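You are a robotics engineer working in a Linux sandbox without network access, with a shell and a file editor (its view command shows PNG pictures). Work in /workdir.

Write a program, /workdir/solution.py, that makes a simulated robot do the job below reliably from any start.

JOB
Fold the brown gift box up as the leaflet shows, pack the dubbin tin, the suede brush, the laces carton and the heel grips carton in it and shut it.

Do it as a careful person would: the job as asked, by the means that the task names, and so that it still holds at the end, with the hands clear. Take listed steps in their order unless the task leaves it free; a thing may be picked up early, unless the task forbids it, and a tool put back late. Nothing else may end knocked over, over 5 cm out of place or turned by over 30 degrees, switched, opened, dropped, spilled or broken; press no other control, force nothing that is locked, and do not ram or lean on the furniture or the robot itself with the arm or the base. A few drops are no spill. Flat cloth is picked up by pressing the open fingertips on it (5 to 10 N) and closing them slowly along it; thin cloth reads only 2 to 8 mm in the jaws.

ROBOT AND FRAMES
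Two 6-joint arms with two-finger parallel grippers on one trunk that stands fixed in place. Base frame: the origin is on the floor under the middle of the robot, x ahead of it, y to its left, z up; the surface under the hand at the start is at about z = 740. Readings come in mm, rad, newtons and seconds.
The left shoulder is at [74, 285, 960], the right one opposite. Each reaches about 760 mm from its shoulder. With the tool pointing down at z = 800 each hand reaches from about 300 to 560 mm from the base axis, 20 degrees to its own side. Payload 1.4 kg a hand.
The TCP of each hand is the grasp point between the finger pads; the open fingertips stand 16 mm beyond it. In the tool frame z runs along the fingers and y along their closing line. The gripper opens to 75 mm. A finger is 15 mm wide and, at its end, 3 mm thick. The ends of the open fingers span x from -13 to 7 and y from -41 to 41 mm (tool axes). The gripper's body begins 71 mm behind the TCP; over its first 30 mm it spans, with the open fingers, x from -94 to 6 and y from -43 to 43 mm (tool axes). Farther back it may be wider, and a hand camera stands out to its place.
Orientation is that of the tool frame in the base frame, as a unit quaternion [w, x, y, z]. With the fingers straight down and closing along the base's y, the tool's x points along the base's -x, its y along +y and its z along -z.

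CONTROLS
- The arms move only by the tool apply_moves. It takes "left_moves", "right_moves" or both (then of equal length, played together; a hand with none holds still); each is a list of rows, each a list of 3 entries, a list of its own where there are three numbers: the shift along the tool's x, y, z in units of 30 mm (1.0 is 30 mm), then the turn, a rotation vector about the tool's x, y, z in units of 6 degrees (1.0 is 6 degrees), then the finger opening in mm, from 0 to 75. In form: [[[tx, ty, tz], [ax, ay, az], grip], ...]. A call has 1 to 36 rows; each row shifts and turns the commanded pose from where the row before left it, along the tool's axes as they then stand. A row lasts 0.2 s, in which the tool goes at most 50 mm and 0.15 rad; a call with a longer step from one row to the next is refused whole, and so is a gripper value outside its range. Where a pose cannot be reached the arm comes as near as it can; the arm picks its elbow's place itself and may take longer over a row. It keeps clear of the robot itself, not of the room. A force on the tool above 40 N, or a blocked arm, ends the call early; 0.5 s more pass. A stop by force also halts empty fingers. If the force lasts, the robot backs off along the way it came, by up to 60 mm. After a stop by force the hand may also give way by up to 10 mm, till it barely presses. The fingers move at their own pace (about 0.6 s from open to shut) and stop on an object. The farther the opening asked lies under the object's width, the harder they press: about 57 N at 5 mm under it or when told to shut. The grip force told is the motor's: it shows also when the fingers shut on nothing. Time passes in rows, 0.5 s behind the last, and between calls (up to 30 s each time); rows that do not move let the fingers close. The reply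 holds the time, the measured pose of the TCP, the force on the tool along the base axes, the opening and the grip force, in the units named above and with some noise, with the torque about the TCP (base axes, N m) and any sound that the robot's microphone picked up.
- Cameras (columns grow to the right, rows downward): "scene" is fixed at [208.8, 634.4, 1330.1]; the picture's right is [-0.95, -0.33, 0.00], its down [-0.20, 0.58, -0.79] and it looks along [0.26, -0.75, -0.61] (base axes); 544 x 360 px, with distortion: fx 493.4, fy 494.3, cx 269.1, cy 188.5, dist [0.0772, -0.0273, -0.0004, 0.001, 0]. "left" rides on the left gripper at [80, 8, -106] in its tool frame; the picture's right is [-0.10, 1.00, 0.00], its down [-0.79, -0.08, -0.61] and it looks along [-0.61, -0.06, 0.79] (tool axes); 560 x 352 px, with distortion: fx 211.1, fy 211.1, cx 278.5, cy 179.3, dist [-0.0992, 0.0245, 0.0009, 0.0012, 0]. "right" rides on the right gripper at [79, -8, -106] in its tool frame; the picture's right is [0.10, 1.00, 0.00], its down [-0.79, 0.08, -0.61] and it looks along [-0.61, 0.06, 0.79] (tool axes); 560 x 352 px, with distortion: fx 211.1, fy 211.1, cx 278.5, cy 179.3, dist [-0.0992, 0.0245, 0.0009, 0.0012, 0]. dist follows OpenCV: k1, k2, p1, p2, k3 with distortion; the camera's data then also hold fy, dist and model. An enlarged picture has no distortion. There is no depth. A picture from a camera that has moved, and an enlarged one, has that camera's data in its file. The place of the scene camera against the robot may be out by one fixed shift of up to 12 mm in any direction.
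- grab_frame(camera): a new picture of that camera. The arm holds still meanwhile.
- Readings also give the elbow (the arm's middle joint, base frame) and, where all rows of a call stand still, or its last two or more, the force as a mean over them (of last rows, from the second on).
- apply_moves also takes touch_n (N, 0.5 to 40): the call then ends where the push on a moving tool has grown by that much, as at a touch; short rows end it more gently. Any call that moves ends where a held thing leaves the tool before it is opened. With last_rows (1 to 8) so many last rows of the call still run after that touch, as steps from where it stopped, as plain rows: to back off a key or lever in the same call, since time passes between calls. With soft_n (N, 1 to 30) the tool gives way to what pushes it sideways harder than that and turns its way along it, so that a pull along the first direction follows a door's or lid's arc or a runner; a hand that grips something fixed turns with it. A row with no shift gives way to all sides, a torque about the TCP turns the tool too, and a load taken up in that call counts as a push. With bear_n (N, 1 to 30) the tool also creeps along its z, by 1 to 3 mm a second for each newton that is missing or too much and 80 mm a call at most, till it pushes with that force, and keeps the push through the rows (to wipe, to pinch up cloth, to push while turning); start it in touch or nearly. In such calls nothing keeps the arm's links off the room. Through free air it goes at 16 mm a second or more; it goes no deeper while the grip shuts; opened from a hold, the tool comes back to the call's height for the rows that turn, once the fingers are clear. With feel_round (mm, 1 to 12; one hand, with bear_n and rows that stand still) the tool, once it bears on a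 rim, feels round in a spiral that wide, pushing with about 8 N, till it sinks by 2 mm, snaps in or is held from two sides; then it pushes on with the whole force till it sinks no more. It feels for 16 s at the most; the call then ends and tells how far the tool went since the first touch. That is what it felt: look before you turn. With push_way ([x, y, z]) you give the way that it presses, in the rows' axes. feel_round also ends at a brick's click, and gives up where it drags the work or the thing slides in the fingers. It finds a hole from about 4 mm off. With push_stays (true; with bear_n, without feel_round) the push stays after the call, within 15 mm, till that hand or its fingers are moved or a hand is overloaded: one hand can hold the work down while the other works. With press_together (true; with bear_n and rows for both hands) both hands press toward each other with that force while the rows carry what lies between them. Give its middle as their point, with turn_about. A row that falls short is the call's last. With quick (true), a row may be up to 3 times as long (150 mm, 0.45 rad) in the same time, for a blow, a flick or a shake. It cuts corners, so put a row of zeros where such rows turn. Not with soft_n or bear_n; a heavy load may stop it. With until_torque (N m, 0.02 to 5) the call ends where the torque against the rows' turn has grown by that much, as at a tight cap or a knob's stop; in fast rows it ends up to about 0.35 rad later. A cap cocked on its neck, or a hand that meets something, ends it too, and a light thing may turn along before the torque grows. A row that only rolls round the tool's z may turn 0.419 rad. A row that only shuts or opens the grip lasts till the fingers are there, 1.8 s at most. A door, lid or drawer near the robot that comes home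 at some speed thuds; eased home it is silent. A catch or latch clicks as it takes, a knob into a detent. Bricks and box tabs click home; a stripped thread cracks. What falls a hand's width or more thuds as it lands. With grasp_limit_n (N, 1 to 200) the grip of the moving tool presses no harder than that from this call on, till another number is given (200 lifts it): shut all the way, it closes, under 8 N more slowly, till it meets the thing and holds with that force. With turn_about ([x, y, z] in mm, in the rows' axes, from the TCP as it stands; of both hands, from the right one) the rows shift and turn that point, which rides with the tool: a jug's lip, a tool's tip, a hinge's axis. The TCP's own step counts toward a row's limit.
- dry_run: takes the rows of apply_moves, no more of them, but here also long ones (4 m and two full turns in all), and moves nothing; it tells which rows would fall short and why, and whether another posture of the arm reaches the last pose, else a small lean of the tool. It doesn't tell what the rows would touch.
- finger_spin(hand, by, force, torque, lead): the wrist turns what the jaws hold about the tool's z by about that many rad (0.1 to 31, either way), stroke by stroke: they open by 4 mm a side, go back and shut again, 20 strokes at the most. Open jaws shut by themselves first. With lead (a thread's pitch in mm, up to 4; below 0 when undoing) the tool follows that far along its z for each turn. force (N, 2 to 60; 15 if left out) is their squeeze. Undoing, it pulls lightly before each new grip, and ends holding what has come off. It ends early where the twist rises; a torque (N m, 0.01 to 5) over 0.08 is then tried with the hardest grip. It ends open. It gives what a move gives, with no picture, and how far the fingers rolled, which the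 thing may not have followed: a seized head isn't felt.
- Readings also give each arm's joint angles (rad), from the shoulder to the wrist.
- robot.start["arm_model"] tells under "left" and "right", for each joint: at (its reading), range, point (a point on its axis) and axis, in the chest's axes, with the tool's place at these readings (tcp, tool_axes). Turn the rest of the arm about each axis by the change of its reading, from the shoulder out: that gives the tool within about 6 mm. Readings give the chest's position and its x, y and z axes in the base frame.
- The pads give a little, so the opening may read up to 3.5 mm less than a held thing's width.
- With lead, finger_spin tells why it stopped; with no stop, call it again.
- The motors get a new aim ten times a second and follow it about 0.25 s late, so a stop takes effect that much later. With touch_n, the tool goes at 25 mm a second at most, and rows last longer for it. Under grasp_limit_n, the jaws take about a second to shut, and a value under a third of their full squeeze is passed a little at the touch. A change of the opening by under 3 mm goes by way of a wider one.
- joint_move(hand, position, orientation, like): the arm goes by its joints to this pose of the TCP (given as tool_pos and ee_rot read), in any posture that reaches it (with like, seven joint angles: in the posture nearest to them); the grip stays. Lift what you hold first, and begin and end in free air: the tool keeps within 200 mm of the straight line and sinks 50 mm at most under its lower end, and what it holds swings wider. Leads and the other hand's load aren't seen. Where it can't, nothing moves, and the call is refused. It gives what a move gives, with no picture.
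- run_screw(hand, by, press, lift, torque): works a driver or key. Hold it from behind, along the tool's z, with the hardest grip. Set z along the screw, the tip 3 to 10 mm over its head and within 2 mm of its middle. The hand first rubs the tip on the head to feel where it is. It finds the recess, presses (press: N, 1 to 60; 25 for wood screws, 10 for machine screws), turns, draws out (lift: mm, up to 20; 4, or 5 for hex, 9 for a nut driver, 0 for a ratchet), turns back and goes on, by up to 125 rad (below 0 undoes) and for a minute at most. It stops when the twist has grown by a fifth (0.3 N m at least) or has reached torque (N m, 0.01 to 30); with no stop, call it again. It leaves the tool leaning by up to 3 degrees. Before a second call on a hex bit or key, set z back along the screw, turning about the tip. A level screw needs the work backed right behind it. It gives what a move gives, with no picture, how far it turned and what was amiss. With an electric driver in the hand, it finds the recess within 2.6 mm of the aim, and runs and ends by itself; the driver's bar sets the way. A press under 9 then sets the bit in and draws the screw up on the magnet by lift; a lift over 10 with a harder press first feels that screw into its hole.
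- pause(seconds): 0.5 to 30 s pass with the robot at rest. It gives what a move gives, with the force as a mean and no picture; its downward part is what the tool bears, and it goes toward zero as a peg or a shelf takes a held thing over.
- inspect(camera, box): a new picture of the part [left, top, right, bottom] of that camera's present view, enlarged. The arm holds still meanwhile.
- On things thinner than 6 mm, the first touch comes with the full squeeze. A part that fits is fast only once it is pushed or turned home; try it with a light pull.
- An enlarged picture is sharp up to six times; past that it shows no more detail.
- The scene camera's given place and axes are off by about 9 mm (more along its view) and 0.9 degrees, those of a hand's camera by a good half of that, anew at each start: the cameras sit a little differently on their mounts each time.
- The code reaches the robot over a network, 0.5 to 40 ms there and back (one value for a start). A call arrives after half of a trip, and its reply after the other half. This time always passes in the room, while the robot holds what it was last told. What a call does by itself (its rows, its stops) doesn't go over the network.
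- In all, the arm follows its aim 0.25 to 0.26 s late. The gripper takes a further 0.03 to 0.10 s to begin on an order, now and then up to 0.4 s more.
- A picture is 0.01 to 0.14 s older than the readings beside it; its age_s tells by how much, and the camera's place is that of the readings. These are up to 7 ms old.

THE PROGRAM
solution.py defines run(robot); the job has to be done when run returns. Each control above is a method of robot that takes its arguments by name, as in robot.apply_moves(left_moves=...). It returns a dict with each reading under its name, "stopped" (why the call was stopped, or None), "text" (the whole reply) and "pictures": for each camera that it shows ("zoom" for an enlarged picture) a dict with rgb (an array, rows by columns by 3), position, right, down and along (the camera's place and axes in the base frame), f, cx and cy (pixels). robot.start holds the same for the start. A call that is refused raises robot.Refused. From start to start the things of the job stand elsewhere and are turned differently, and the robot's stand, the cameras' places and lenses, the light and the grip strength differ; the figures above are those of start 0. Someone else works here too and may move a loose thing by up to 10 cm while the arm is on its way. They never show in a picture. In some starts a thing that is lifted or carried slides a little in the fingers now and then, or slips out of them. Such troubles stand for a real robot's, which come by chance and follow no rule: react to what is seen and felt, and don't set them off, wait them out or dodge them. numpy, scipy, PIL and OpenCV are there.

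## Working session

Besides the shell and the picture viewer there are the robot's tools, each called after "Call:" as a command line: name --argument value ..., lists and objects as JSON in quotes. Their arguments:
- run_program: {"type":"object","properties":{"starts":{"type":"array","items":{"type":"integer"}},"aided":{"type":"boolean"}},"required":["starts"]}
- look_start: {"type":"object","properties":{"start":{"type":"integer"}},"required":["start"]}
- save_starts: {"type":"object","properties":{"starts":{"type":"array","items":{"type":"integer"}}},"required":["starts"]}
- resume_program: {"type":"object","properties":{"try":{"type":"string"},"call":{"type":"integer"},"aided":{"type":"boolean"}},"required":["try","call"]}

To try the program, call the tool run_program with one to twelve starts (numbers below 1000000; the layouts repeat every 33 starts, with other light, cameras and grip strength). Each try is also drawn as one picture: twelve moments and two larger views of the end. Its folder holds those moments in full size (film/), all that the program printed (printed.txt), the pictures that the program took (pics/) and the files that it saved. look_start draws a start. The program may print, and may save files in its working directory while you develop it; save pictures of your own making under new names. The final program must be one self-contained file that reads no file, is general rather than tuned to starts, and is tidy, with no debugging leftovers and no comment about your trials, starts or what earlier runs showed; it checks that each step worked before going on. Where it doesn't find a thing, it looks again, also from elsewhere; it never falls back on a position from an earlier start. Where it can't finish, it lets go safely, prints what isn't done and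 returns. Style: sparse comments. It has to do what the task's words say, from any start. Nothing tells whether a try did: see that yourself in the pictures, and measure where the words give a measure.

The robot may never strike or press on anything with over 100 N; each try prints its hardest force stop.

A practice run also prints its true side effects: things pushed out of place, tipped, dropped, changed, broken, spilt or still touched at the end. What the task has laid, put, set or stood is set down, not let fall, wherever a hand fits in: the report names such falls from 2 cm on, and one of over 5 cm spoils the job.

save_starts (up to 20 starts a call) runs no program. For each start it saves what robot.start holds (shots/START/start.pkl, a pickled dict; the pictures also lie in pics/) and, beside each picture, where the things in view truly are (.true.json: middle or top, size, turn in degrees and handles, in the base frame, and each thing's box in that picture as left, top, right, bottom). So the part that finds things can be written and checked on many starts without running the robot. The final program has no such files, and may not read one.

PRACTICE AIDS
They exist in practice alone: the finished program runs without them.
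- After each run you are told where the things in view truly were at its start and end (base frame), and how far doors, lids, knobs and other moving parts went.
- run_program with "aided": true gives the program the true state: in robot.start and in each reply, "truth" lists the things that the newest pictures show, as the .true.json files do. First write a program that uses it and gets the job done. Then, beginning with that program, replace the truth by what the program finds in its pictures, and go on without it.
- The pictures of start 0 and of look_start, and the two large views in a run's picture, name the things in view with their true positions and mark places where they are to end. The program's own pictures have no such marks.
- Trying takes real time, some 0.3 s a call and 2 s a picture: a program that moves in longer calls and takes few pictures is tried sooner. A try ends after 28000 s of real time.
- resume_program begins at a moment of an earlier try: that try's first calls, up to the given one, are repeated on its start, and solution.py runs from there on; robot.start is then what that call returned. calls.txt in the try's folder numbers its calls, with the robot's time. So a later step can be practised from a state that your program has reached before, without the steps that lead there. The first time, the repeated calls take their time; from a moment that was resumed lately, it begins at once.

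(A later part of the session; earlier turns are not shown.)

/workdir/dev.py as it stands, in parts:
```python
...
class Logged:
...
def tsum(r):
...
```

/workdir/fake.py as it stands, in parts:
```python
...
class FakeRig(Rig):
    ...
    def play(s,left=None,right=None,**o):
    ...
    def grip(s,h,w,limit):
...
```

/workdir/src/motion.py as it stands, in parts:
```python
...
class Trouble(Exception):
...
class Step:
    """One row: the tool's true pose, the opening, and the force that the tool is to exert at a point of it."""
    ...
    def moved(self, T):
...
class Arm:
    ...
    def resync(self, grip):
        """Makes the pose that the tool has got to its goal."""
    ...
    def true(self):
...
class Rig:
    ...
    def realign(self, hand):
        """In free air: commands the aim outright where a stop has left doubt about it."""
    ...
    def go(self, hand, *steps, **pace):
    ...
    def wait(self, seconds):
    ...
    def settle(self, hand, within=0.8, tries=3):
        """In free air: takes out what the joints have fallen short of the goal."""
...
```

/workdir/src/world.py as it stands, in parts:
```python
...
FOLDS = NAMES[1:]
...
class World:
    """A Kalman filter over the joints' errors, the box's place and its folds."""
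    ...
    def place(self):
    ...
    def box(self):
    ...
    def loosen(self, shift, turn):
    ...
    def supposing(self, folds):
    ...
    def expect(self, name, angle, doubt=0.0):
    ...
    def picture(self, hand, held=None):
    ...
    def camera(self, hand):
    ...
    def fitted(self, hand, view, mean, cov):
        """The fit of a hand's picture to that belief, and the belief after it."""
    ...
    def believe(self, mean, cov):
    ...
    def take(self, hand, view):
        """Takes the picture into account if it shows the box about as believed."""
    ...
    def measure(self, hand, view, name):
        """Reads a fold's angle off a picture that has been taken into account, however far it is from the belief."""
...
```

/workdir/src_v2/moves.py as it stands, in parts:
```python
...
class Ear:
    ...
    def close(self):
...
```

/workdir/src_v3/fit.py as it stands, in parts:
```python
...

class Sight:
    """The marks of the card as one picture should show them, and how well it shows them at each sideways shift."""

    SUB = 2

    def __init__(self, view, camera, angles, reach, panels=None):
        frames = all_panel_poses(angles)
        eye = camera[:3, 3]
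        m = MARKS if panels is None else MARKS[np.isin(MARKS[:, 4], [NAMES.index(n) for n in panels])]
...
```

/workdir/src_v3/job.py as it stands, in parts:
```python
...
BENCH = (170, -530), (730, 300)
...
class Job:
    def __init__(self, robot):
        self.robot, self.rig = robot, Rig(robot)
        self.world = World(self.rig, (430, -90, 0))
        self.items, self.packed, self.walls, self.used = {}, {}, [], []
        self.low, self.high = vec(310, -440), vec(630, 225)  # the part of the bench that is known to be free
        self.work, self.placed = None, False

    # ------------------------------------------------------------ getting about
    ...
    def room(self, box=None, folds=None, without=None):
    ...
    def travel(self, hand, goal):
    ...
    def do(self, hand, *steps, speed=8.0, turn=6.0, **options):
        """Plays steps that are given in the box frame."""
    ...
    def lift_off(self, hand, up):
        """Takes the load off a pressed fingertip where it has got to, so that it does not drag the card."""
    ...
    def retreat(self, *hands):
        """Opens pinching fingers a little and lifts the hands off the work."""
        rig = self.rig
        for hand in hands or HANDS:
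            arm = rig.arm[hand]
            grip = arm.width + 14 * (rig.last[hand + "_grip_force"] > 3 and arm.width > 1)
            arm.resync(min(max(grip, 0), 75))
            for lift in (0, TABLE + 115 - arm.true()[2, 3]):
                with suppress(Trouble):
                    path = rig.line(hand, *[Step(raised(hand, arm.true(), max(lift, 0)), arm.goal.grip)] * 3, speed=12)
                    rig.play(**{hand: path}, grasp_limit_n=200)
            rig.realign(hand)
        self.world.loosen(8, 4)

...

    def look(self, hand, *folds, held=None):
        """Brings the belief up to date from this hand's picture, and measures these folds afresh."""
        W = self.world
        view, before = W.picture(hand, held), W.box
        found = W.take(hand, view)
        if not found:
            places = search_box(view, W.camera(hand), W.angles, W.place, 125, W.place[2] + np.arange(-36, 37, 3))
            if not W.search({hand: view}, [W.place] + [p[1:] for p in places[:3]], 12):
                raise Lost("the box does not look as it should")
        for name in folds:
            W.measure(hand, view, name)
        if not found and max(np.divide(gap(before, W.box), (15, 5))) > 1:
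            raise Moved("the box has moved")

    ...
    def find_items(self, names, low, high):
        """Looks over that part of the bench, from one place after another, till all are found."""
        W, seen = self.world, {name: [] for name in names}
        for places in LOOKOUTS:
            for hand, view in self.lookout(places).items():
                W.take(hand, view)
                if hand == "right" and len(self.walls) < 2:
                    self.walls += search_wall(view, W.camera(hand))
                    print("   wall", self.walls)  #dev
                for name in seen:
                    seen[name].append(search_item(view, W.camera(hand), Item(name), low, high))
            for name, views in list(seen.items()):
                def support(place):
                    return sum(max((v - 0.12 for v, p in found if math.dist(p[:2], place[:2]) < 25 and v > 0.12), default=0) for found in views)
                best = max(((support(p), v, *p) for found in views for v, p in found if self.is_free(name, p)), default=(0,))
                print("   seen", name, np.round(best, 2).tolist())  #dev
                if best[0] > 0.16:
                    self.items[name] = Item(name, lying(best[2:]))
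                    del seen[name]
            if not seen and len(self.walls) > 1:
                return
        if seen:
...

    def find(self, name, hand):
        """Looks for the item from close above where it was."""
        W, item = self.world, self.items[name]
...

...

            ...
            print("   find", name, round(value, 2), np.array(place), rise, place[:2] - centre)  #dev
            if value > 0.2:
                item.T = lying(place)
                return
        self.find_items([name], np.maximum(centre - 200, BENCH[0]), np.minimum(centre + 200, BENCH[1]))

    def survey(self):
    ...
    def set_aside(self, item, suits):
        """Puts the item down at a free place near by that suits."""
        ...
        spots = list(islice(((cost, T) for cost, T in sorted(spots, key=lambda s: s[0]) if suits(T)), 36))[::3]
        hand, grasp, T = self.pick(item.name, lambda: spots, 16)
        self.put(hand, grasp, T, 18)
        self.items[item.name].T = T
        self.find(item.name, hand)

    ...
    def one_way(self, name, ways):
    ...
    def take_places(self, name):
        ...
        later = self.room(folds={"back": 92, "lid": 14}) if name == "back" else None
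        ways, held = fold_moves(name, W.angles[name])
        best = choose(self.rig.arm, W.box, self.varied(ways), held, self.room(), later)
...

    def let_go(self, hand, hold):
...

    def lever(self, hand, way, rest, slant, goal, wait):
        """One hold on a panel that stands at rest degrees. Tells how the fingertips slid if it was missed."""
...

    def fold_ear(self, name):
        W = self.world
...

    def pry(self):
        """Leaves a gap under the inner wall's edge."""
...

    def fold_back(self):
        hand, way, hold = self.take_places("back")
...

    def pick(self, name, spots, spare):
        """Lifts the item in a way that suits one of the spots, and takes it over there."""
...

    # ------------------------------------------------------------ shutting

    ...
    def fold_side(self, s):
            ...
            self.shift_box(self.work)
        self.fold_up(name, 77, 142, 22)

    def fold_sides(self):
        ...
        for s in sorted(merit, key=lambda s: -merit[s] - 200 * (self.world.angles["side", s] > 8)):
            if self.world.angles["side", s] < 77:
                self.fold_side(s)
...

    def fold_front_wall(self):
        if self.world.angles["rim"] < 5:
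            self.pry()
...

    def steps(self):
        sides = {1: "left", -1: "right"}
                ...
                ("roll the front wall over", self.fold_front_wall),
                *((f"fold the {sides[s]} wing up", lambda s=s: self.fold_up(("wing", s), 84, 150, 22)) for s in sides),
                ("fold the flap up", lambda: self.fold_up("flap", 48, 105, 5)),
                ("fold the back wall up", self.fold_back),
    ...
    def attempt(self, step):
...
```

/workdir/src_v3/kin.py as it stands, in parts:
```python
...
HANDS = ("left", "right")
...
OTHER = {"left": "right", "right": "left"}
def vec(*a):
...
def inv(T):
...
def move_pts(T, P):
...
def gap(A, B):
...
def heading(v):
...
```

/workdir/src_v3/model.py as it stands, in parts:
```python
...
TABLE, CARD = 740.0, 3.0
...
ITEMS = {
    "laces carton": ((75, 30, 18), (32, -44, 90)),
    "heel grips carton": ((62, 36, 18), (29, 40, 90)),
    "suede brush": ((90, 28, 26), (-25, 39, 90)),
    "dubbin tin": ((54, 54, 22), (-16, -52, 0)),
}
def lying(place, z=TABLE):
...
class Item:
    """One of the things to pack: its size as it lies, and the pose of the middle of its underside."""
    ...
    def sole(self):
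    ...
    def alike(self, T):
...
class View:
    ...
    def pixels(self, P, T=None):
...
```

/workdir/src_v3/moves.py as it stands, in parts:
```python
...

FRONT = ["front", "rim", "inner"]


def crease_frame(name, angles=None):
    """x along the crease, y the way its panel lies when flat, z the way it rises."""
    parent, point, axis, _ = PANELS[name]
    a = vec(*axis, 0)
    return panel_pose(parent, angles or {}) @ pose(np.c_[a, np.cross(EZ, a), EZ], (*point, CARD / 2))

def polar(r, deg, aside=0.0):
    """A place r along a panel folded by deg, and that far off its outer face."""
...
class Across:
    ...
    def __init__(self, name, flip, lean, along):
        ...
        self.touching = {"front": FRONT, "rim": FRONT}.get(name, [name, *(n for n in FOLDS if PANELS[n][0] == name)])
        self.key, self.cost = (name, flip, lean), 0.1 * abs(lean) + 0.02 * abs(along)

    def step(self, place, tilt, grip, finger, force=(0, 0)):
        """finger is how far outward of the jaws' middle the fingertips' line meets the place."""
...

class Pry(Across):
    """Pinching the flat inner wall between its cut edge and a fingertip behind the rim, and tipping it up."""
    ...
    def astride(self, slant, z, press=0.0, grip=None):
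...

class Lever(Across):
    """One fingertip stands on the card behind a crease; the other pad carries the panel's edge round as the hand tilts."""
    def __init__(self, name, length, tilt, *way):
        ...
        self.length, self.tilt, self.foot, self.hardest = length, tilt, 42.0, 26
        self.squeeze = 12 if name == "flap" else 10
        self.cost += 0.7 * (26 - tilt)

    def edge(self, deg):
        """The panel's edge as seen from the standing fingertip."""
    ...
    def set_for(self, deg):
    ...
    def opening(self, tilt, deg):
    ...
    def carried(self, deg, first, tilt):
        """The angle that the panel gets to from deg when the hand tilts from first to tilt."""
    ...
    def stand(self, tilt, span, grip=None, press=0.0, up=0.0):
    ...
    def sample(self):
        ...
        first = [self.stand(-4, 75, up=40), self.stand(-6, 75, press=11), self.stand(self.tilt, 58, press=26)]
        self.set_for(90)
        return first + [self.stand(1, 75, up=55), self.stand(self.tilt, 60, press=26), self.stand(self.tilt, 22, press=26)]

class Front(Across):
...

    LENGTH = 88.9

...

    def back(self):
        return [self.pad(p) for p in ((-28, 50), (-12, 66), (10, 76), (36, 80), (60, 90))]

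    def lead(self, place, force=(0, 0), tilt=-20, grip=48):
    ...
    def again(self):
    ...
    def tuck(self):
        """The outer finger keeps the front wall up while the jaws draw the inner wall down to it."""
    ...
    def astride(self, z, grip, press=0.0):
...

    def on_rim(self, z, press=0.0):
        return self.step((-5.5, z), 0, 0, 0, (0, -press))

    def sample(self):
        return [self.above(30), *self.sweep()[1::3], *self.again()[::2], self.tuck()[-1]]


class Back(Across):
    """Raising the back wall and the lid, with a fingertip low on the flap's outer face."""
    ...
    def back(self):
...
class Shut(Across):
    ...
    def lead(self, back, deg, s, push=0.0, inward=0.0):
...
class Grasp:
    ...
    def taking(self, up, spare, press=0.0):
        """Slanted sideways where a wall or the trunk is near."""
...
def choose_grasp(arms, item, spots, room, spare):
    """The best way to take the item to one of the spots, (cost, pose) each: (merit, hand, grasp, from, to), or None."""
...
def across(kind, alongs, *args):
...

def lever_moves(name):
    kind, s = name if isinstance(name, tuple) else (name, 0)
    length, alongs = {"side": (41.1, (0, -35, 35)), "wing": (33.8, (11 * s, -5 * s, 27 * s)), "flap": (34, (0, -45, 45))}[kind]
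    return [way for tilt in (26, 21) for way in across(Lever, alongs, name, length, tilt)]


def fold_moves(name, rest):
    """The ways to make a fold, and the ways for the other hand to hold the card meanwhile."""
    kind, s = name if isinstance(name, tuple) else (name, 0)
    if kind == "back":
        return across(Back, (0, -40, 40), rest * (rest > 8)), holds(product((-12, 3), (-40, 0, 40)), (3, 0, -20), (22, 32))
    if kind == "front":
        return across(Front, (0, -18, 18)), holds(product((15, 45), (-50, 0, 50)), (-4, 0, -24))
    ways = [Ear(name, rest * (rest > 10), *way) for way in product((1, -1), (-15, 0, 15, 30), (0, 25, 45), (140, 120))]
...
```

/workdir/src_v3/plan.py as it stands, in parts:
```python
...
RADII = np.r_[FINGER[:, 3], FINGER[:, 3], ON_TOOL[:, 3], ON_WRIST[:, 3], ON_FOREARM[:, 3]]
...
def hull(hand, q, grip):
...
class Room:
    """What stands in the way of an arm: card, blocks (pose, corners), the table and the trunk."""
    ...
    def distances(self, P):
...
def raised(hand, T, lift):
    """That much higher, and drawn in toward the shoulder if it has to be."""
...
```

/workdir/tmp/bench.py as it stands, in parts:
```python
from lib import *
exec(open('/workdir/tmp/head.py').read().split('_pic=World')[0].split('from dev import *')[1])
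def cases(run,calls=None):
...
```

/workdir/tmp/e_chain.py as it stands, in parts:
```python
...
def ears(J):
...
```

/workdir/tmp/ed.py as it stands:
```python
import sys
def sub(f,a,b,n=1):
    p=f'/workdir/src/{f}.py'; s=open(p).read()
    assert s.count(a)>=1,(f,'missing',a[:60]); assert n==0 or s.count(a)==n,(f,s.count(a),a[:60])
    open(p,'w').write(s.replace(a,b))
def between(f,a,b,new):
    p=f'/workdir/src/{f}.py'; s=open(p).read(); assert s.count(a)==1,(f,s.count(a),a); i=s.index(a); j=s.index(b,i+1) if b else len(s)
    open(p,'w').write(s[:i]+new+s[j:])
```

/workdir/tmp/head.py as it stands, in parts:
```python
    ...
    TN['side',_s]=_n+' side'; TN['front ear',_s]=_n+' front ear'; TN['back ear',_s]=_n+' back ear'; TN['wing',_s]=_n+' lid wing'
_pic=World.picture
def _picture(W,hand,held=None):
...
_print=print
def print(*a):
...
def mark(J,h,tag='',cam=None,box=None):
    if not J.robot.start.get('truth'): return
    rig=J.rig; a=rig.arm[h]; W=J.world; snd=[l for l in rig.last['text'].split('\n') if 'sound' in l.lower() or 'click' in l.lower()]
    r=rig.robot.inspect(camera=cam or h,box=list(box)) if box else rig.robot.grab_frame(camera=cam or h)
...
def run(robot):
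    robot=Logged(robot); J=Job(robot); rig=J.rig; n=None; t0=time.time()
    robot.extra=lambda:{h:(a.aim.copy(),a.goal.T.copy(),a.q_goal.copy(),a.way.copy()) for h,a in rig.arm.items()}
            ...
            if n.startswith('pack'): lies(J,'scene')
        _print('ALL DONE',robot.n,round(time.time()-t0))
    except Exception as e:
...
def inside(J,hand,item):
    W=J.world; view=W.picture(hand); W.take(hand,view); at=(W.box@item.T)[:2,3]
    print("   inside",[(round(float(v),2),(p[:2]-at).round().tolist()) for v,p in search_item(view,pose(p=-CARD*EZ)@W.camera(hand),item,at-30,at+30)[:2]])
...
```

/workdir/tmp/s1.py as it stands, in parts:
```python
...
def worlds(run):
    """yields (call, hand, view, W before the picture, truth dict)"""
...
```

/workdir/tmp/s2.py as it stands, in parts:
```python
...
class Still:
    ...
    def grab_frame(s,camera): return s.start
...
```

```bash
cd /workdir; sed -n 60,66p src/fit.py; cat > tmp/p2.py <<'E'
from ed import *
s=open('/workdir/src/fit.py').read()
i=s.index('class Sight')
s=s[:i]+'''def mask_balls(view, camera, centres, radii):
    """Masks the balls that stand in the picture, such as those of the other hand."""
    local = move_pts(inv(camera), centres)
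    ahead = local[:, 2] > np.maximum(0.45 * np.linalg.norm(local, axis=1), 1.5 * radii)
    for px, size in zip(view.pixels(centres[ahead], camera), view.f[0] * radii[ahead] / local[ahead, 2]):
        cv2.circle(view.mask, (round(px[0]), round(px[1])), round(size), 1, -1)


'''+s[i:]
open('/workdir/src/fit.py','w').write(s)

# ---- moves
between('moves','class Pry(','class Lever(','')
sub('moves','''        self.squeeze = 12 if name == "flap" else 10
''','''        self.squeeze, self.steepest = 12 if name == "flap" else 10, 12 if name == "rim" else 90
''')
sub('moves','''        self.set_for(90)
        return first + [self.stand(1, 75, up=55), self.stand(self.tilt, 60, press=26), self.stand(self.tilt, 22, press=26)]''',
'''        self.set_for(self.steepest)
        return first + [self.stand(1, 75, up=55), *(self.stand(self.tilt, span, press=26) for span in (60, 62 - self.steepest / 2.2))]''')
between('moves','    LENGTH = 88.9','    def back(self):\n        return [self.pad(p)','''    def __init__(self, angles, *way):
        super().__init__("front", *way)
        self.creased, self.bend = angles["rim"] > 45, angles["rim"] + 0.8 * angles["inner"]
        self.edge = polar(43, angles["front"]) + polar(45.9, angles["front"] + self.bend)
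        self.start = vec(max(self.edge[0], polar(43, angles["front"])[0] + 6) + 7, max(self.edge[1] - 12, -CARD / 2))

    def pad(self, place, force=(0, 0)):
        return self.step(place, -12, 32, 16, force)

    def above(self, z):
        return self.lead((42, 70 + z)) if self.creased else self.pad(self.start + (0, z))

    @staticmethod
    def on_inner(deg, r=28):
        """A place on the inner wall when that has turned by deg from upright."""
        return polar(6.9, 90 + np.clip(deg - 12, 0, 105)) + (0, 43) + polar(r, 90 + deg, CARD / 2)

    def sweep(self):
        shorter = 81 - np.linalg.norm(polar(43, 0) + polar(40, max(self.bend, 10) + 15))
        rising = [self.pad(polar(r - shorter, deg), (-f, 0)) for r, deg, f in (
            (86, 12, 7.5), (82, 28, 6), (79, 45, 5), (77, 62, 4.3), (77, 78, 4.2)) if deg > heading(self.start) + 8]
        over = [self.pad(self.on_inner(deg), polar(f, way)) for deg, f, way in (
            (0, 6, 180), (20, 8.5, 195), (45, 9, 225), (70, 9.5, 255), (95, 10, 270)) if deg > self.bend - 18]
        return [self.pad(self.start, (0, -2 * (self.start[1] < 0))), self.pad(self.start - (9, 0), (-8, 0)), *rising, *over, self.creasing(10)]

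    def creasing(self, press, aside=0.0):
        return self.pad(self.on_inner(115) + (aside, 0), polar(press, 272))

''')
sub('moves','''        return [self.above(30), *self.sweep()[1::3], *self.again()[::2], self.tuck()[-1]]''',
 '''        return [self.above(30), *([] if self.creased else self.sweep()[1::3]), *self.again()[::2], self.tuck()[-1]]''')
sub('moves','''    def on_rim(self, z, press=0.0):
        return self.step((-5.5, z), 0, 0, 0, (0, -press))

''','')
sub('moves','class Back(Across):','''class Seat(Across):
    """Pressing on the rim with the shut fingertips."""

    def __init__(self, *way):
        super().__init__("front", *way)

    def at(self, z, press=0.0):
        return self.step((-4.5, z), 0, 0, 0, (0, -press))

    def sample(self):
        return [self.at(90), self.at(45, 22)]


class Back(Across):''')
between('moves','def lever_moves','    kind, s = name if isinstance(name, tuple) else (name, 0)\n    if kind == "back"','''def lever_moves(name):
    kind, s = name if isinstance(name, tuple) else (name, 0)
    length, alongs = {"side": (41.1, (0, -35, 35)), "rim": (45.9, (0, -18, 18)), "wing": (33.8, (11 * s, -5 * s, 27 * s)),
                      "flap": (34, (0, -45, 45))}[kind]
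    return [way for tilt in ((32, 26) if kind == "rim" else (26, 21)) for way in across(Lever, alongs, name, length, tilt)]


def fold_moves(name, angles):
    """The ways to make a fold, and the ways for the other hand to hold the card meanwhile."""
    rest = angles[name]
''')
sub('moves','across(Front, (0, -18, 18))','across(Front, (0, -18, 18), angles)')
sub('moves','''FRONT = ["front", "rim", "inner"]
''','''FRONT = ["front", "rim", "inner"]

# How the front may stand after work on it: still down, sprung back at some stage, or rolled into place.
ROLLED = {"front": (90, 1.5), "rim": (84, 5), "inner": (96, 5),
          **{(name, s): (89.5, 0) for name in ("side", "front ear") for s in (1, -1)}}
FRONT_OUTCOMES = [ROLLED, *({name: (deg, 6) for name, deg in zip(FRONT, angles)}
                            for angles in ((0, 10, 0), (46, 27, 33), (51, 57, 28), (52, 55, 60), (48, 25, 62)))]
''')

# ---- job
sub('job','fold_moves(name, W.angles[name])','fold_moves(name, W.angles)')
between('job','    def lever(self','    def fold_ear(','''    def lever(self, hand, way, rest, slant, goal):
        """One hold on a panel that stands at rest degrees. Tells where it may stand now, and how the fingertips slid."""
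        rig, arm, flat, low = self.rig, self.rig.arm[hand], rest < 8, rest < 16
        first, press, up = slant * np.clip((16 - rest) / 10, 0, 1), 11 if flat else 24, way.edge(rest)[1] / 2
        self.do(hand, way.stand(first, 75, up=17 + up), speed=12)
        if flat:
            self.look(hand)
        self.do(hand, way.stand(first, 75, up=8 + up), speed=5)
        rig.settle(hand, 1.0)
        self.do(hand, way.stand(first, 75), way.stand(first, 75, press=press), speed=4)
        before, meets = arm.true()[:3, 3], way.opening(first, rest)
        self.do(hand, *[way.stand(first, 75 if flat else meets, meets - 26, press)] * 5, grasp_limit_n=10)
        span, outward = arm.width, (arm.true()[:3, 3] - before) @ (self.world.box @ way.frame)[:3, 1]
        print("   rest", round(rest), "foot", round(way.foot), "slant", round(slant, 1), "span", round(span - meets, 1), "outward", round(outward, 1), rig.last[hand + "_grip_force"])  #dev
        if span < meets - (way.foot - 5 if flat else 22):
            self.do(hand, *[way.stand(first, 75, press=press / 2)] * 3, grasp_limit_n=200)
            return rest, outward
        way.foot += min(span + 2.5 - meets, 0) if flat else 0
        shut, most = way.opening(way.tilt, goal if way.foot > 35 else min(goal, 105)), way.carried(rest, first, way.tilt)
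        tilts = [*np.arange(first + 2, way.tilt, 3.5), *[way.tilt] * 5]
        steps = [way.stand(t, max(way.opening(t, min(way.carried(rest, first, t), goal)) - 3, shut), shut, 26) for t in tilts]
        if low:
            self.do(hand, way.stand(first, span, span - 6, 24), *steps[:4], grasp_limit_n=20)
        self.do(hand, *steps[4 * low:], grasp_limit_n=14 if low else way.squeeze)
        print("   most", most, "w", round(arm.width, 1), "shut", round(shut, 1))  #dev
        self.mark(hand, "tipped")  #dev
        if way.foot > 35 and arm.width < way.opening(way.tilt, min(goal, 108)) + 2:
            self.do(hand, *[way.stand(way.tilt, shut, press=26)] * 4, grasp_limit_n=15)
            goal > 110 and self.mark(hand, "curled")  #dev
            rig.wait(12 if goal > 110 else 4)
            after = 0.59 * (goal - 10)
        elif low and arm.width < shut + 3:
            after = max(rest, 3) + 4
        else:
            rig.wait(4)
            after = 0.57 * (min(most, goal) - 9) * way.stays
        self.do(hand, *[way.stand(t, w, press=22) for t, w in zip(np.linspace(way.tilt, 4, 6), np.linspace(min(arm.width + 8, 75), 75, 6))],
                grasp_limit_n=200)
        return after, outward

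    def fold_up(self, name, least, goal):
        """Levers a panel up, hold by hold, till it stays at the least angle."""
        W, slant = self.world, -2.0
        if W.angles[name] > least:
            return
        hand, way = self.one_way(name, lever_moves(name))
        way.hardest = max(28 - sum(key[0] == name for key in self.used), 24)
        self.travel(hand, way.set_for(W.angles[name]).stand(slant, 75, up=55).moved(W.box))
        stalled = 0
        while stalled < 5:
            self.look(hand, name)
            rest = W.angles[name]
            if rest > least:
                return
            W.expect(name, rest, 12)
            after, outward = self.lever(hand, way.set_for(rest), rest, slant, goal)
            self.lift_off(hand, 55)
            self.rig.realign(hand)
            W.loosen(3, 1.5)
            W.expect(name, after, 4 + 0.1 * after)
            slant = np.clip(slant + np.clip(0.3 * (outward - 0.5), -1.7, 1.7) * (rest < 8), -6, 2)
            stalled += 1 if after < rest + 8 else 0.5
        raise Trouble(f"the {name} does not come up")

''')
sub('moves','''        self.squeeze, self.steepest = 12 if name == "flap" else 10, 12 if name == "rim" else 90
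''','''        self.squeeze = 12 if name == "flap" else 10
        self.steepest, self.stays = (12, 0.6) if name == "rim" else (90, 1)  # the rim shares its bend with the inner wall
''')
between('job','    def pry(self','    def fold_back(','''    def crease_front(self, hand, way):
        """Raises the front wall and creases its top over; tells whether that has got past the ears."""
        arm = self.rig.arm[hand]
        self.do(hand, *way.sweep(), speed=6)
        for press, aside in ((16, 4), (16, -6), (22, 2), (22, -6), (0, 0)):
            high = (move_pts(arm.true(), arm.goal.at) - move_pts(arm.goal.T, arm.goal.at))[2]
            self.mark(hand, "swept")  #dev
            if high < 0 or not press:
                break
            self.do(hand, *[way.creasing(press, aside)] * 6, speed=3)
        self.rig.wait(8)
        self.do(hand, *way.back(), speed=12)
        return high < 0

    def roll_front(self, hand, way):
        """Draws the inner wall down against the ears and eases the squeeze while its tabs sink into the slots."""
        arm, self.rig.clicks = self.rig.arm[hand], 0
        self.do(hand, *way.again(), speed=7)
        self.do(hand, *way.tuck(), way.tuck()[-1], speed=4)
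        self.mark(hand, "tuck")  #dev
        self.do(hand, way.step((-12, 8), 0, 27, 0, (-3, 0)), *[way.astride(10, 0)] * 8, grasp_limit_n=25)
        self.do(hand, *[way.astride(10, 0)] * 5, grasp_limit_n=200)
        self.mark(hand, "squeezed")  #dev
        if arm.width < 13:
            self.do(hand, *[way.astride(10, 0)] * 4, *[way.astride(3, 0, 22)] * 4, speed=3, grasp_limit_n=12)
            self.mark(hand, "dragged")  #dev
            self.do(hand, *[way.astride(3, 0, 8)] * 5, grasp_limit_n=5)
        ajar, wide = arm.width + 3.5, max(30, arm.width + 15)
        self.do(hand, *[way.astride(4, ajar)] * 4, *[way.astride(14, wide)] * 3, way.astride(90, wide), grasp_limit_n=200)

    def fold_front(self):
        W = self.world
        hand, way, hold = self.take_places("front")
        if not way.creased:
            self.do(hand, way.above(15), speed=15)
            self.look(hand)
            self.do(hand, way.above(6), speed=5)
            self.rig.settle(hand)
        W.outcomes = FRONT_OUTCOMES
        if way.creased or self.crease_front(hand, way):
            self.roll_front(hand, way)
        self.let_go(hand, hold)
        self.look(hand)

    def seat(self, along):
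        """Presses on the rim, ever harder till the tabs click."""
        W = self.world
        hand, way = self.one_way("rim", across(Seat, (along,)))
        self.travel(hand, way.at(90).moved(W.box))
        self.look(hand)
        self.do(hand, way.at(56), way.at(52), speed=12)
        self.rig.settle(hand)
        W.outcomes = FRONT_OUTCOMES
        for press in (10, 17, 23):
            self.do(hand, *[way.at(45, press)] * 3, speed=3)
            self.mark(hand, f"press {press}")  #dev
            if self.rig.clicks >= 2 and press > 10:
                break
        self.lift_off(hand, 45)
        W.loosen(2, 1)
        self.look(hand)

    def fold_front_wall(self):
        W = self.world
        for along in (0, 0, 0, 50, -50, 0):
            if W.outcomes:
                self.look("left")
            if W.angles["front"] < 20:
                self.fold_up("rim", 10, 105)
            if W.angles["front"] < 80:
                self.fold_front()
            if W.angles["front"] >= 80:
                self.seat(along)
            if W.angles["front"] >= 80 and self.rig.clicks >= 2:
                return W.believe(*W.supposing({name: (90, 2) for name in FRONT}))
        raise Trouble("the tabs of the inner wall have not clicked")

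''')
between('job','    def fold_front_wall(self):\n        if self.world.angles["rim"]','    def steps(','')
sub('job','self.fold_up(name, 77, 142, 22)','self.fold_up(name, 80, 156)')
sub('job','if self.world.angles["side", s] < 77:','if self.world.angles["side", s] < 80:')
sub('job','self.fold_up(("wing", s), 84, 150, 22)','self.fold_up(("wing", s), 85, 160)')
sub('job','self.fold_up("flap", 48, 105, 5)','self.fold_up("flap", 48, 105)')
sub('job','''            grip = arm.width + 14 * (rig.last[hand + "_grip_force"] > 3 and arm.width > 1)
            arm.resync(min(max(grip, 0), 75))''','''            arm.resync(min(max(arm.width + 14 * (arm.width > 1), 0), 75))''')
E
cd tmp && python3 p2.py; cd ..; grep -n "def heading" -A3 src/kin.py
```

```text
        cv2.fillConvexPoly(mask, cv2.convexHull(np.clip(px, -5e3, 5e3).astype(np.int32)), 1)
    return cv2.dilate(mask, np.ones((5, 5), np.uint8))


class Sight:
    """The marks of the card as one picture should show them, and how well it shows them at each sideways shift."""

76:def heading(v):
77-    return math.degrees(math.atan2(v[1], v[0]))
78-
79-
```

```bash
cd /workdir; cat > tmp/p3.py <<'E'
from ed import *
sub('job','''            W.expect(name, rest, 12)
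''','')
sub('job','''        if W.angles[name] > least:
            return
        hand, way = self.one_way(name, lever_moves(name))''','''        hand, way = self.one_way(name, lever_moves(name))''')
sub('job','''        way.foot += min(span + 2.5 - meets, 0) if flat else 0
''','''        way.foot += min(span + 2.5 - meets, 0) if flat else 0
        self.world.expect(way.name, rest, 12)
''')
sub('moves','''        self.key, self.cost = (name, flip, lean), 0.1 * abs(lean) + 0.02 * abs(along)''','''        self.name, self.key, self.cost = name, (name, flip, lean), 0.1 * abs(lean) + 0.02 * abs(along)''')
sub('job','''        for along in (0, 0, 0, 50, -50, 0):
''','''        for k, along in enumerate((0, 0, 0, 50, -50, 0)):
''')
sub('job','self.fold_up("rim", 10, 105)','self.fold_up("rim", min(10 + 5 * k, 18), 105)')
sub('job','''        self.work, self.placed = None, False
''','''        self.work, self.placed, self.load = None, False, None
''')
sub('job','''        self.put(hand, grasp, T, 18)
        self.items[item.name].T = T
        self.find(item.name, hand)''','''        if not self.put(T, 18):
            raise Trouble(f"the {item.name} does not get down")
        self.find(item.name, hand)''')
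sub('job','hand, grasp, T = self.pick(item.name, lambda: spots, 16)','hand, _, T = self.pick(item.name, lambda: spots, 16)')
sub('job','''            if value > 0.2:
                item.T = lying(place)
                return
        self.find_items([name], np.maximum(centre - 200, BENCH[0]), np.minimum(centre + 200, BENCH[1]))''','''            if value > 0.2:
                item.T = lying(place)
                return True
        self.find_items([name], np.maximum(centre - 200, BENCH[0]), np.minimum(centre + 200, BENCH[1]))
        return False''')
sub('job','''"""Looks for the item from close above where it was."""''','''"""Looks for the item from close above where it was, else from afar; tells whether it was seen from close."""''')
between('job','    def pick(self','    # ------------------------------------------------------------ shutting','''    def has_hold(self, hand, item):
        return min(abs(self.rig.arm[hand].width + 1.5 - item.size[1:])) < 4

    def pick(self, name, spots, spare):
        """Lifts the item in a way that suits one of the spots, and takes it over there."""
        rig, looked, unseen = self.rig, False, 0
        for _ in range(9):
            item = self.items[name]
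            best = choose_grasp(rig.arm, item, spots(), self.room(without=item), spare)
            if best is None:
                raise Trouble(f"no way to take the {name}")
            _, hand, grasp, A, B = best
            print("pick", name, round(best[0], 1), hand, grasp.lean, grasp.slant, A[:2, 3], round(heading(A[:3, 0])), B[:2, 3], round(heading(B[:3, 0])))  #dev
            arm, above = rig.arm[hand], grasp.taking(66, 45).moved(A)
            self.rest(OTHER[hand])
            if not looked or max(np.divide(gap(arm.goal.T, above.T), (22, 20))) > 1:
                self.travel(hand, above)
                if not (looked and unseen):
                    looked, unseen = True, not self.find(name, hand)
                    continue
            lifted = grasp.taking(66, -75).moved(A)
            route = self.route(hand, grasp.at(66, -75).moved(B), lifted, item, grasp)
            if route is None:
                raise Trouble(f"no free way for the {name}")
            print("   carry", len(route), round(max(s.T[2, 3] for s in route) - TABLE))  #dev
            rig.go(hand, grasp.taking(30, 22 + 12 * unseen).moved(A), speed=12)
            rig.settle(hand, 1.5)
            rig.go(hand, grasp.taking(0, 22 + 12 * unseen).moved(A), speed=8)
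            rig.settle(hand, 2, 2)
            rig.go(hand, grasp.taking(-3, 22, 3).moved(A))
            rig.grip(hand, 0, 40)
            self.mark(hand, "gripped")  #dev
            if self.has_hold(hand, item):
                grasp.T[0, 3] += np.clip((inv(A) @ arm.true())[0, 3] - grasp.T[0, 3], -8, 8)
                self.load, rig.lost_at = (hand, grasp, item), None
                rig.go(hand, lifted, speed=12)
                rig.play(**{hand: route})
                if self.has_hold(hand, item):
                    return hand, grasp, B
                self.note_drop()
            rig.grip(hand, min(grasp.width + 20, 75), 200)
            self.retreat(hand)
            self.find(name, hand)
            looked = False
        raise Trouble(f"the {name} cannot be picked up")

    def note_drop(self):
        (hand, grasp, item), self.load = self.load, None
        fall = (self.rig.lost_at or {hand: self.rig.arm[hand].true()})[hand] @ inv(grasp.T)
        item.T = lying((*fall[:2, 3], heading(fall[:3, 0])))
        print("   DROPPED", fall[:3, 3])  #dev

    def put(self, T, spare):
        """Sets the held item down and lets go; if it does not get down, lifts it again and tells so."""
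        hand, grasp, item = self.load
        rig, arm = self.rig, self.rig.arm[hand]
        for up in (45, 9):
            rig.go(hand, grasp.at(up, -75).moved(T), speed=8)
            rig.settle(hand, 1.3, 2)
        rig.go(hand, grasp.at(-3, -75).moved(T), grasp.at(-3, -75, 3).moved(T), speed=4)
        self.mark(hand, "down")  #dev
        down = arm.true()[2, 3] - arm.goal.T[2, 3] < 12
        if down:
            self.load, item.T = None, T
        rig.play(**{hand: [grasp.at(0, spare if down else -75).moved(T)] * 3}, grasp_limit_n=40)
        rig.go(hand, grasp.at(66, spare if down else -75).moved(T), speed=10)
        return down

    def put_back(self):
        """Takes the held item back to where it lay."""
        hand, grasp, item = self.load
        if not self.has_hold(hand, item):
            return self.note_drop()
        arm, above = self.rig.arm[hand], grasp.at(66, -75).moved(min(item.alike(item.T), key=lambda T: gap(T @ grasp.T, self.rig.arm[hand].true())[1]))
        arm.resync(0)
        self.rig.go(hand, Step(raised(hand, arm.true(), max(above.T[2, 3] - arm.true()[2, 3], 0)), 0), speed=12)
        route = self.route(hand, above, None, item, grasp)
        if route is None:
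            raise Trouble(f"no free way for the {item.name}")
        self.rig.play(**{hand: route})
        if not self.put(above.T @ inv(grasp.at(66, -75).T), 18):
            raise Trouble(f"the {item.name} does not get down")

    def lies_inside(self, item):
        return (abs(move_pts(inv(self.world.box) @ item.T, item.sole())[:, :2]) < (72, 104)).all()

    def stow(self, name):
        W, spot, item = self.world, lying(ITEMS[name][1], CARD), self.items[name]
        if choose_grasp(self.rig.arm, item, [(0, W.box @ spot)], self.room(without=item), 6) is None:
            card = Room(W.box, W.angles, [])
            self.set_aside(item, lambda T: card.distances(move_pts(T, item.sole())).min() > 45)
        hand, grasp, B = self.pick(name, lambda: [(0, W.box @ spot)], 6)
        spot, corners = inv(W.box) @ B, move_pts(inv(grasp.T), list(product(*(item.bounds + [[-4], [4]]).T)))
        for _ in range(3):
            if not W.take(hand, W.picture(hand, corners)):
                self.look(OTHER[hand])
            if self.put(W.box @ spot, 7):
                self.inside(hand, item)  #dev
                return
        raise Trouble(f"the {name} does not go in")

    def pack(self, name):
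        if not self.lies_inside(self.items[name]):
            self.stow(name)
        item = self.packed[name] = self.items.pop(name)
        item.T = inv(self.world.box) @ item.T

''')
sub('job','''                    self.items[name] = Item(name, lying(best[2:]))
''','''                    self.items.setdefault(name, Item(name)).T = lying(best[2:])
''')
sub('job','def look(self, hand, *folds, held=None):','def look(self, hand, *folds):')
sub('job','view, before = W.picture(hand, held), W.box','view, before = W.picture(hand), W.box')
sub('job','''        W = self.world
        self.retreat()
''','''        W = self.world
        if self.load:
            self.put_back()
        self.retreat()
''')
s=open('/workdir/src/job.py').read()
s+='''
    def finish(self):
        """Sets down what is held and takes the hands clear."""
        with suppress(Trouble, self.robot.Refused):
            if self.load:
                self.put_back()
            self.retreat()
            for hand in HANDS:
                self.rest(hand)


def run(robot):
    job = Job(robot)
    steps = job.steps()
    while steps and job.attempt(steps[0][1]):
        steps.pop(0)
    job.finish()
    print("Not done: " + "; ".join(name for name, _ in steps) if steps else "The box is folded, packed and shut.")
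'''
open('/workdir/src/job.py','w').write(s)
E
cd tmp && python3 p3.py; cd ..
python3 - <<'E'
p='/workdir/tmp/head.py'; s=open(p).read()
s=s.replace("at=(W.box@item.T)[:2,3]","at=item.T[:2,3]")
s=s.replace("""        _print('ALL DONE'""","""        J.finish(); print('END',tsum(robot.grab_frame(camera='scene')))
        _print('ALL DONE'""")
s=s.replace("""    if not J.robot.start.get('truth'): return
""","""    if time.time()-T0>LIMIT: raise RuntimeError('time')
    if not J.robot.start.get('truth'): return
""")
s=s.replace("_pic=World.picture","T0=time.time(); LIMIT=2400\n_pic=World.picture")
s=s.replace("robot=Logged(robot); J=Job","global T0; T0=time.time(); robot=Logged(robot); J=Job")
open(p,'w').write(s)
E
sh b.sh; cat tmp/f1.py; cat fake.py; cat lib.py
```

```text
from fake import *
import io,contextlib,traceback
from multiprocessing import Pool
def one(s):
    J=fake_job(s); W=J.world; out=io.StringIO(); t=time.time(); stage='survey'; mer=[]
    with contextlib.redirect_stdout(out):
      try:
        J.survey()
        for sd in(1,-1):
            stage='side'; h,w=J.one_way(('side',sd),lever_moves(('side',sd))); J.travel(h,w.set_for(0).stand(-2,75,up=55).moved(W.box)); W.expect(('side',sd),86)
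        stage='shift'; J.shift_box(J.work)
        if 'short' not in sys.argv:
          for n in(('front ear',1),('front ear',-1),('back ear',-1),('back ear',1)): stage=n; J.fold_ear(n)
          stage='pry'; h,w=J.one_way('rim',across(Pry,(0,-18,18))); J.travel(h,w.astride(-2,50).moved(W.box)); stage='front'; J.rig.clicks=2; J.seat(*J.fold_front())
          for n,a in((('wing',1),88),(('wing',-1),88),('flap',54)):
            stage=n; h,w=J.one_way(n,lever_moves(n)); J.travel(h,w.set_for(0).stand(-2,75,up=55).moved(W.box)); W.expect(n,a)
          stage='back'; J.fold_back()
        else:
          for k,v in FOLDED.items(): W.expect(k,v)
        for n in ITEMS: stage=n; J.pack(n)
        stage='shut'; J.shut(); stage='ok'
      except Trouble as e: stage=f'{stage}: {e}'
    txt=out.getvalue(); open(f'tmp/fake/{s}.txt','w').write(txt)
    return f"{s} {stage} t={time.time()-t:.0f} sides {[l.split()[3] for l in txt.split(chr(10)) if l.startswith('way (') and 'side' in l]} picks {txt.count('carry')} shifts {txt.count('shift')} work {J.work} bounds {J.low} {J.high}"
if __name__=='__main__':
    os.makedirs('tmp/fake',exist_ok=True)
    for l in Pool(2).imap(one,[int(a) for a in sys.argv[1:] if a.isdigit()] or range(33)): print(l,flush=True)
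"""Kinematic stand-in: runs the job's planning without the simulator."""
from lib import *
WALLS=json.load(open('/workdir/tmp/walls.json'))
class FakeRobot:
    def __init__(s,start): s.start=start; s.n=0
class FakeRig(Rig):
    hold=None
    def play(s,left=None,right=None,**o):
        for h,p in(('left',left),('right',right)):
            if not p: continue
            a=s.arm[h]
            if min(a.room(x.T) for x in p)<-0.005: raise Trouble(f'the {h} hand cannot reach')
            a.goal=p[-1]; a.q=joints_for(h,p[-1].T)[0]; a.q_goal=a.q.copy(); a.width=max(p[-1].grip,s.hold or 0) ; s.rows+=len(p); s.log.append((h,p))
        s.calls+=1; return s.last
    def grip(s,h,w,limit):
        a=s.arm[h]; a.goal=Step(a.goal.T,w,a.goal.force,a.goal.at); a.width=max(w,s.hold or 0); s.calls+=1
    def settle(s,*a,**k): pass
    def wait(s,*a): pass
def fake_job(layout,place=None,angles={},noise=0):
    st=pickle.load(open(f'/workdir/shots/{layout}/start.pkl','rb')); T=shot_truth(layout); b=T['brown gift box']
    J=Job(FakeRobot(st)); J.rig=FakeRig(J.robot); J.rig.rows=J.rig.calls=0; J.rig.log=[]
    J.world=World(J.rig,place if place is not None else (*b['centre'][:2],wrap(b['yaw']+90)))
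    for k,v in angles.items(): J.world.expect(k,v)
    J.true_items={n:Item(n,lying((*T[n]['centre'][:2],T[n]['yaw']))) for n in ITEMS}
    J.true_wall=WALLS[layout]
    return J
World.picture=lambda *a,**k:None
Job.inside=Job.look=Job.mark=Job.find=Job.find_box=lambda *a,**k:None
def _fi(J,names,*a):
    for p in LOOKOUTS: J.lookout(p)
    J.items=J.true_items; J.walls=[J.true_wall]
Job.find_items=_fi
_pick=Job.pick
def _pk(J,name,*a):
    J.rig.hold=J.items[name].size[1]-1.5
    try: return _pick(J,name,*a)
    finally: J.rig.hold=None
Job.pick=_pk
FOLDED={n:88 for n in FOLDS}; FOLDED.update(back=47,lid=1,flap=54)
import sys,pickle,time,glob,os,json; sys.path.insert(0,'/workdir')
for _f in open('/workdir/order.txt').read().split(): exec(compile(open(f'/workdir/src/{_f}.py').read(),_f,'exec'))
from dev import *
from PIL import Image
def rdpose(r,h):
    w,x,y,z=r[h+'_ee_rot']; return pose(Rotation.from_quat([x,y,z,w]).as_matrix(),r[h+'_tool_pos'])
def draw(v,cam,angles,im=None,col=(0,255,255),sc=1):
    im=cv2.resize(v.rgb,None,fx=sc,fy=sc,interpolation=cv2.INTER_CUBIC) if im is None else im
    s=Sight(v,cam,angles,1)
    for p,f,c in zip(s.px,s.face,s.crease):
        cv2.circle(im,tuple((((p+.5)*sc-.5)*16).astype(int).tolist()),int(16*1.0),(255,0,0) if f else (0,0,255) if c else col,-1,cv2.LINE_AA,4)
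    return im
def sheet(ims,ncol,fn='/workdir/tmp/m.png'):
    h=max(i.shape[0] for i in ims); w=max(i.shape[1] for i in ims); nr=(len(ims)+ncol-1)//ncol
    M=np.zeros((nr*h,ncol*w,3),np.uint8)
    for k,i in enumerate(ims): M[k//ncol*h:k//ncol*h+i.shape[0],k%ncol*w:k%ncol*w+i.shape[1]]=i
    Image.fromarray(M).save(fn)
def hand_views(L):
    last=None
    for i,(n,kw,r,C) in enumerate(L):
        if 'left_tool_pos' in r: last=r
        if n in('grab_frame','inspect') and kw['camera']!='scene':
            h=kw['camera']; v=View(list(r['pictures'].values())[0]); T=rdpose(last,h)
            v.mask=finger_mask(v,T,last[h+'_gripper_width'])
            yield i,h,v,T,last,r,C
def shot_truth(s):
    T={}
    for c in('scene','left','right'):
        d=json.load(open(f'/workdir/shots/{s}/pics/000_{c}.true.json'))
        for t in d['things']: T[t['name']]=t
    return T
```

```bash
cd /workdir; cat > tmp/s2.py <<'E'
sys_path=__import__('sys').path; sys_path.insert(0,'/workdir/tmp')
from s1 import *
import io,contextlib
from multiprocessing import Pool
def one(run):
    out=[]; n=0
    for i,h,v,W,A,T in worlds(run):
        if 'front' not in A or W.angles['back ear',1]<60 or W.cov[27+FOLDS.index(('back ear',1))].max()>30: continue
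        o=W.rig.arm[OTHER[h]]; q0=W.fitted(h,v,W.mean,W.cov)[0].quality
        mask_balls(v,W.camera(h),hull(o.hand,o.q+o.offset,o.width),RADII+3)
        f=io.StringIO()
        with contextlib.redirect_stdout(f):
            if A['front']>20:
                n+=1
                if n>1: break
                for s in(1,-1): W.expect(('side',s),A.get(('side',s),82),1); W.expect(('front ear',s),84,1)
                W.outcomes=FRONT_OUTCOMES; ok=W.take(h,v)
            else:
                W.expect('rim',11,5); ok=W.take(h,v); W.measure(h,v,'rim')
        out.append(f"{run[-2:]} {i} {ok} q {q0:.2f}->{W.fit.quality:.2f} true {[round(A.get(k,-99)) for k in FRONT]} got {[round(W.angles[k]) for k in FRONT]} "+' '.join(f.getvalue().split())[:110])
    return out[:3]+out[3:][-2:]
if __name__=='__main__':
    for o in Pool(2).imap(one,sorted(glob.glob('runs/076*'))): print('\n'.join(o))
E
time ./py tmp/s2.py
```

```text
33 270 True q 0.43->0.42 true [0, 0, 1] got [0, 9, 0] measure rim 9 -> 6 11.5 3.8
33 272 True q 0.39->0.38 true [0, 0, 1] got [0, 9, 0] measure rim 9 -> 6 9.2 1.1
33 284 True q 0.39->0.38 true [0, 2, -1] got [0, 7, 0] measure rim 7 -> 3 5.4 -0.3
33 387 True q 0.35->0.40 true [0, 11, 5] got [0, 15, 0] measure rim 15 -> 15 11.4 0.2
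33 406 True q 0.30->0.43 true [52, 28, 70] got [48, 50, 58] outcomes [(0.31, 187), (0.21, 223), (0.25, 223), (0.41, 147), (0.43, 150), (0.42, 136)]
34 306 True q 0.41->0.41 true [0, 0, 1] got [0, 9, 0] measure rim 9 -> 6 7.7 0.0
34 308 True q 0.40->0.39 true [0, 0, 1] got [0, 11, 0] measure rim 11 -> 9 7.5 4.7
34 320 True q 0.45->0.45 true [0, 9, -1] got [0, 6, 0] measure rim 6 -> 6 17.5 4.5
34 324 True q 0.35->0.39 true [0, 9, -1] got [0, 8, 0] measure rim 8 -> 6 9.1 1.7
34 345 True q 0.28->0.38 true [30, 24, 38] got [55, 55, 59] outcomes [(0.33, 211), (0.34, 244), (0.35, 193), (0.35, 193), (0.38, 198), (0.39, 177)]
35 423 True q 0.39->0.38 true [-1, 0, 0] got [0, 11, 0] measure rim 11 -> 6 10.7 4.3
35 425 True q 0.36->0.36 true [-1, 0, 0] got [0, 10, 0] measure rim 10 -> 6 9.4 1.8
35 435 True q 0.38->0.37 true [0, 1, 0] got [0, 10, 0] measure rim 10 -> 6 5.7 -0.7
35 561 True q 0.33->0.38 true [0, 14, -1] got [0, 12, 0] measure rim 12 -> 15 9.8 0.6
35 578 False q 0.22->0.29 true [53, 22, 1] got [52, 55, 60] outcomes [(0.22, 173), (0.24, 187), (0.26, 173), (0.27, 143), (0.29, 117), (0.27, 139)]
38 370 True q 0.44->0.43 true [-1, 0, 1] got [0, 7, 0] measure rim 7 -> 3 15.8 6.2
38 372 True q 0.43->0.40 true [-1, 0, 1] got [0, 9, 0] measure rim 9 -> 6 16.0 5.0
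38 384 True q 0.44->0.44 true [0, 11, -1] got [0, 10, 0] measure rim 10 -> 9 13.1 3.5
38 388 True q 0.34->0.39 true [0, 11, -1] got [0, 9, 0] measure rim 9 -> 9 6.6 2.1
38 407 True q 0.27->0.42 true [53, 55, 60] got [54, 54, 60] outcomes [(0.27, 186), (0.22, 221), (0.3, 181), (0.37, 142), (0.42, 133), (0.38, 129)]
41 319 True q 0.40->0.38 true [0, 0, 0] got [0, 11, 0] measure rim 11 -> 9 8.9 8.6
41 321 True q 0.38->0.36 true [0, 0, 0] got [0, 0, 0] measure rim 9 -> 0 5.2 0.3
41 333 True q 0.38->0.36 true [0, 1, -1] got [0, -3, 0] measure rim 10 -> -3 4.9 0.4
41 359 True q 0.35->0.39 true [0, 8, -1] got [0, 8, 0] measure rim 8 -> 6 10.1 1.7
41 382 False q 0.24->0.28 true [87, 88, 52] got [51, 57, 28] outcomes [(0.26, 184), (0.22, 226), (0.25, 172), (0.28, 194), (0.26, 207), (0.23, 133)]
43 297 True q 0.42->0.41 true [0, 0, 0] got [0, 10, 0] measure rim 10 -> 6 10.3 4.7
43 299 True q 0.39->0.38 true [0, 0, 0] got [0, 10, 0] measure rim 10 -> 6 8.6 1.3
43 311 True q 0.45->0.45 true [0, 10, -1] got [0, 7, 0] measure rim 7 -> 6 16.5 5.0
43 315 True q 0.37->0.40 true [0, 10, -1] got [0, 8, 0] measure rim 8 -> 6 11.5 0.6
43 335 False q 0.18->0.22 true [82, 10, 115] got [52, 55, 60] outcomes [(0.16, 215), (0.17, 250), (0.21, 239), (0.17, 230), (0.22, 189), (0.19, 241)]multiprocessing.pool.RemoteTraceback: 
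"""
Traceback (most recent call last):
  File "/workdir/tmp/s2.py", line 7, in one
    for i,h,v,W,A,T in worlds(run):
                       ~~~~~~^^^^^
  File "/workdir/tmp/s1.py", line 12, in worlds
    m=M[i]; h=kw['camera']; rob=R(); rob.start=last; rig=Rig(rob); W=World(rig,(0,0,0)); W.believe(m['mean'].copy(),m['cov'].copy()); rig.arm[h].mount=m['mount']
              ~~^^^^^^^^^^
KeyError: 'camera'
"""

The above exception was the direct cause of the following exception:

Traceback (most recent call last):
  File "/workdir/tmp/s2.py", line 23, in <module>
    for o in Pool(2).imap(one,sorted(glob.glob('runs/076*'))): print('\n'.join(o))
             ~~~~~~~~~~~~^^^^^^^^^^^^^^^^^^^^^^^^^^^^^^^^^^^^
KeyError: 'camera'

real	0m23.418s
user	0m44.201s
sys	0m1.124s
```

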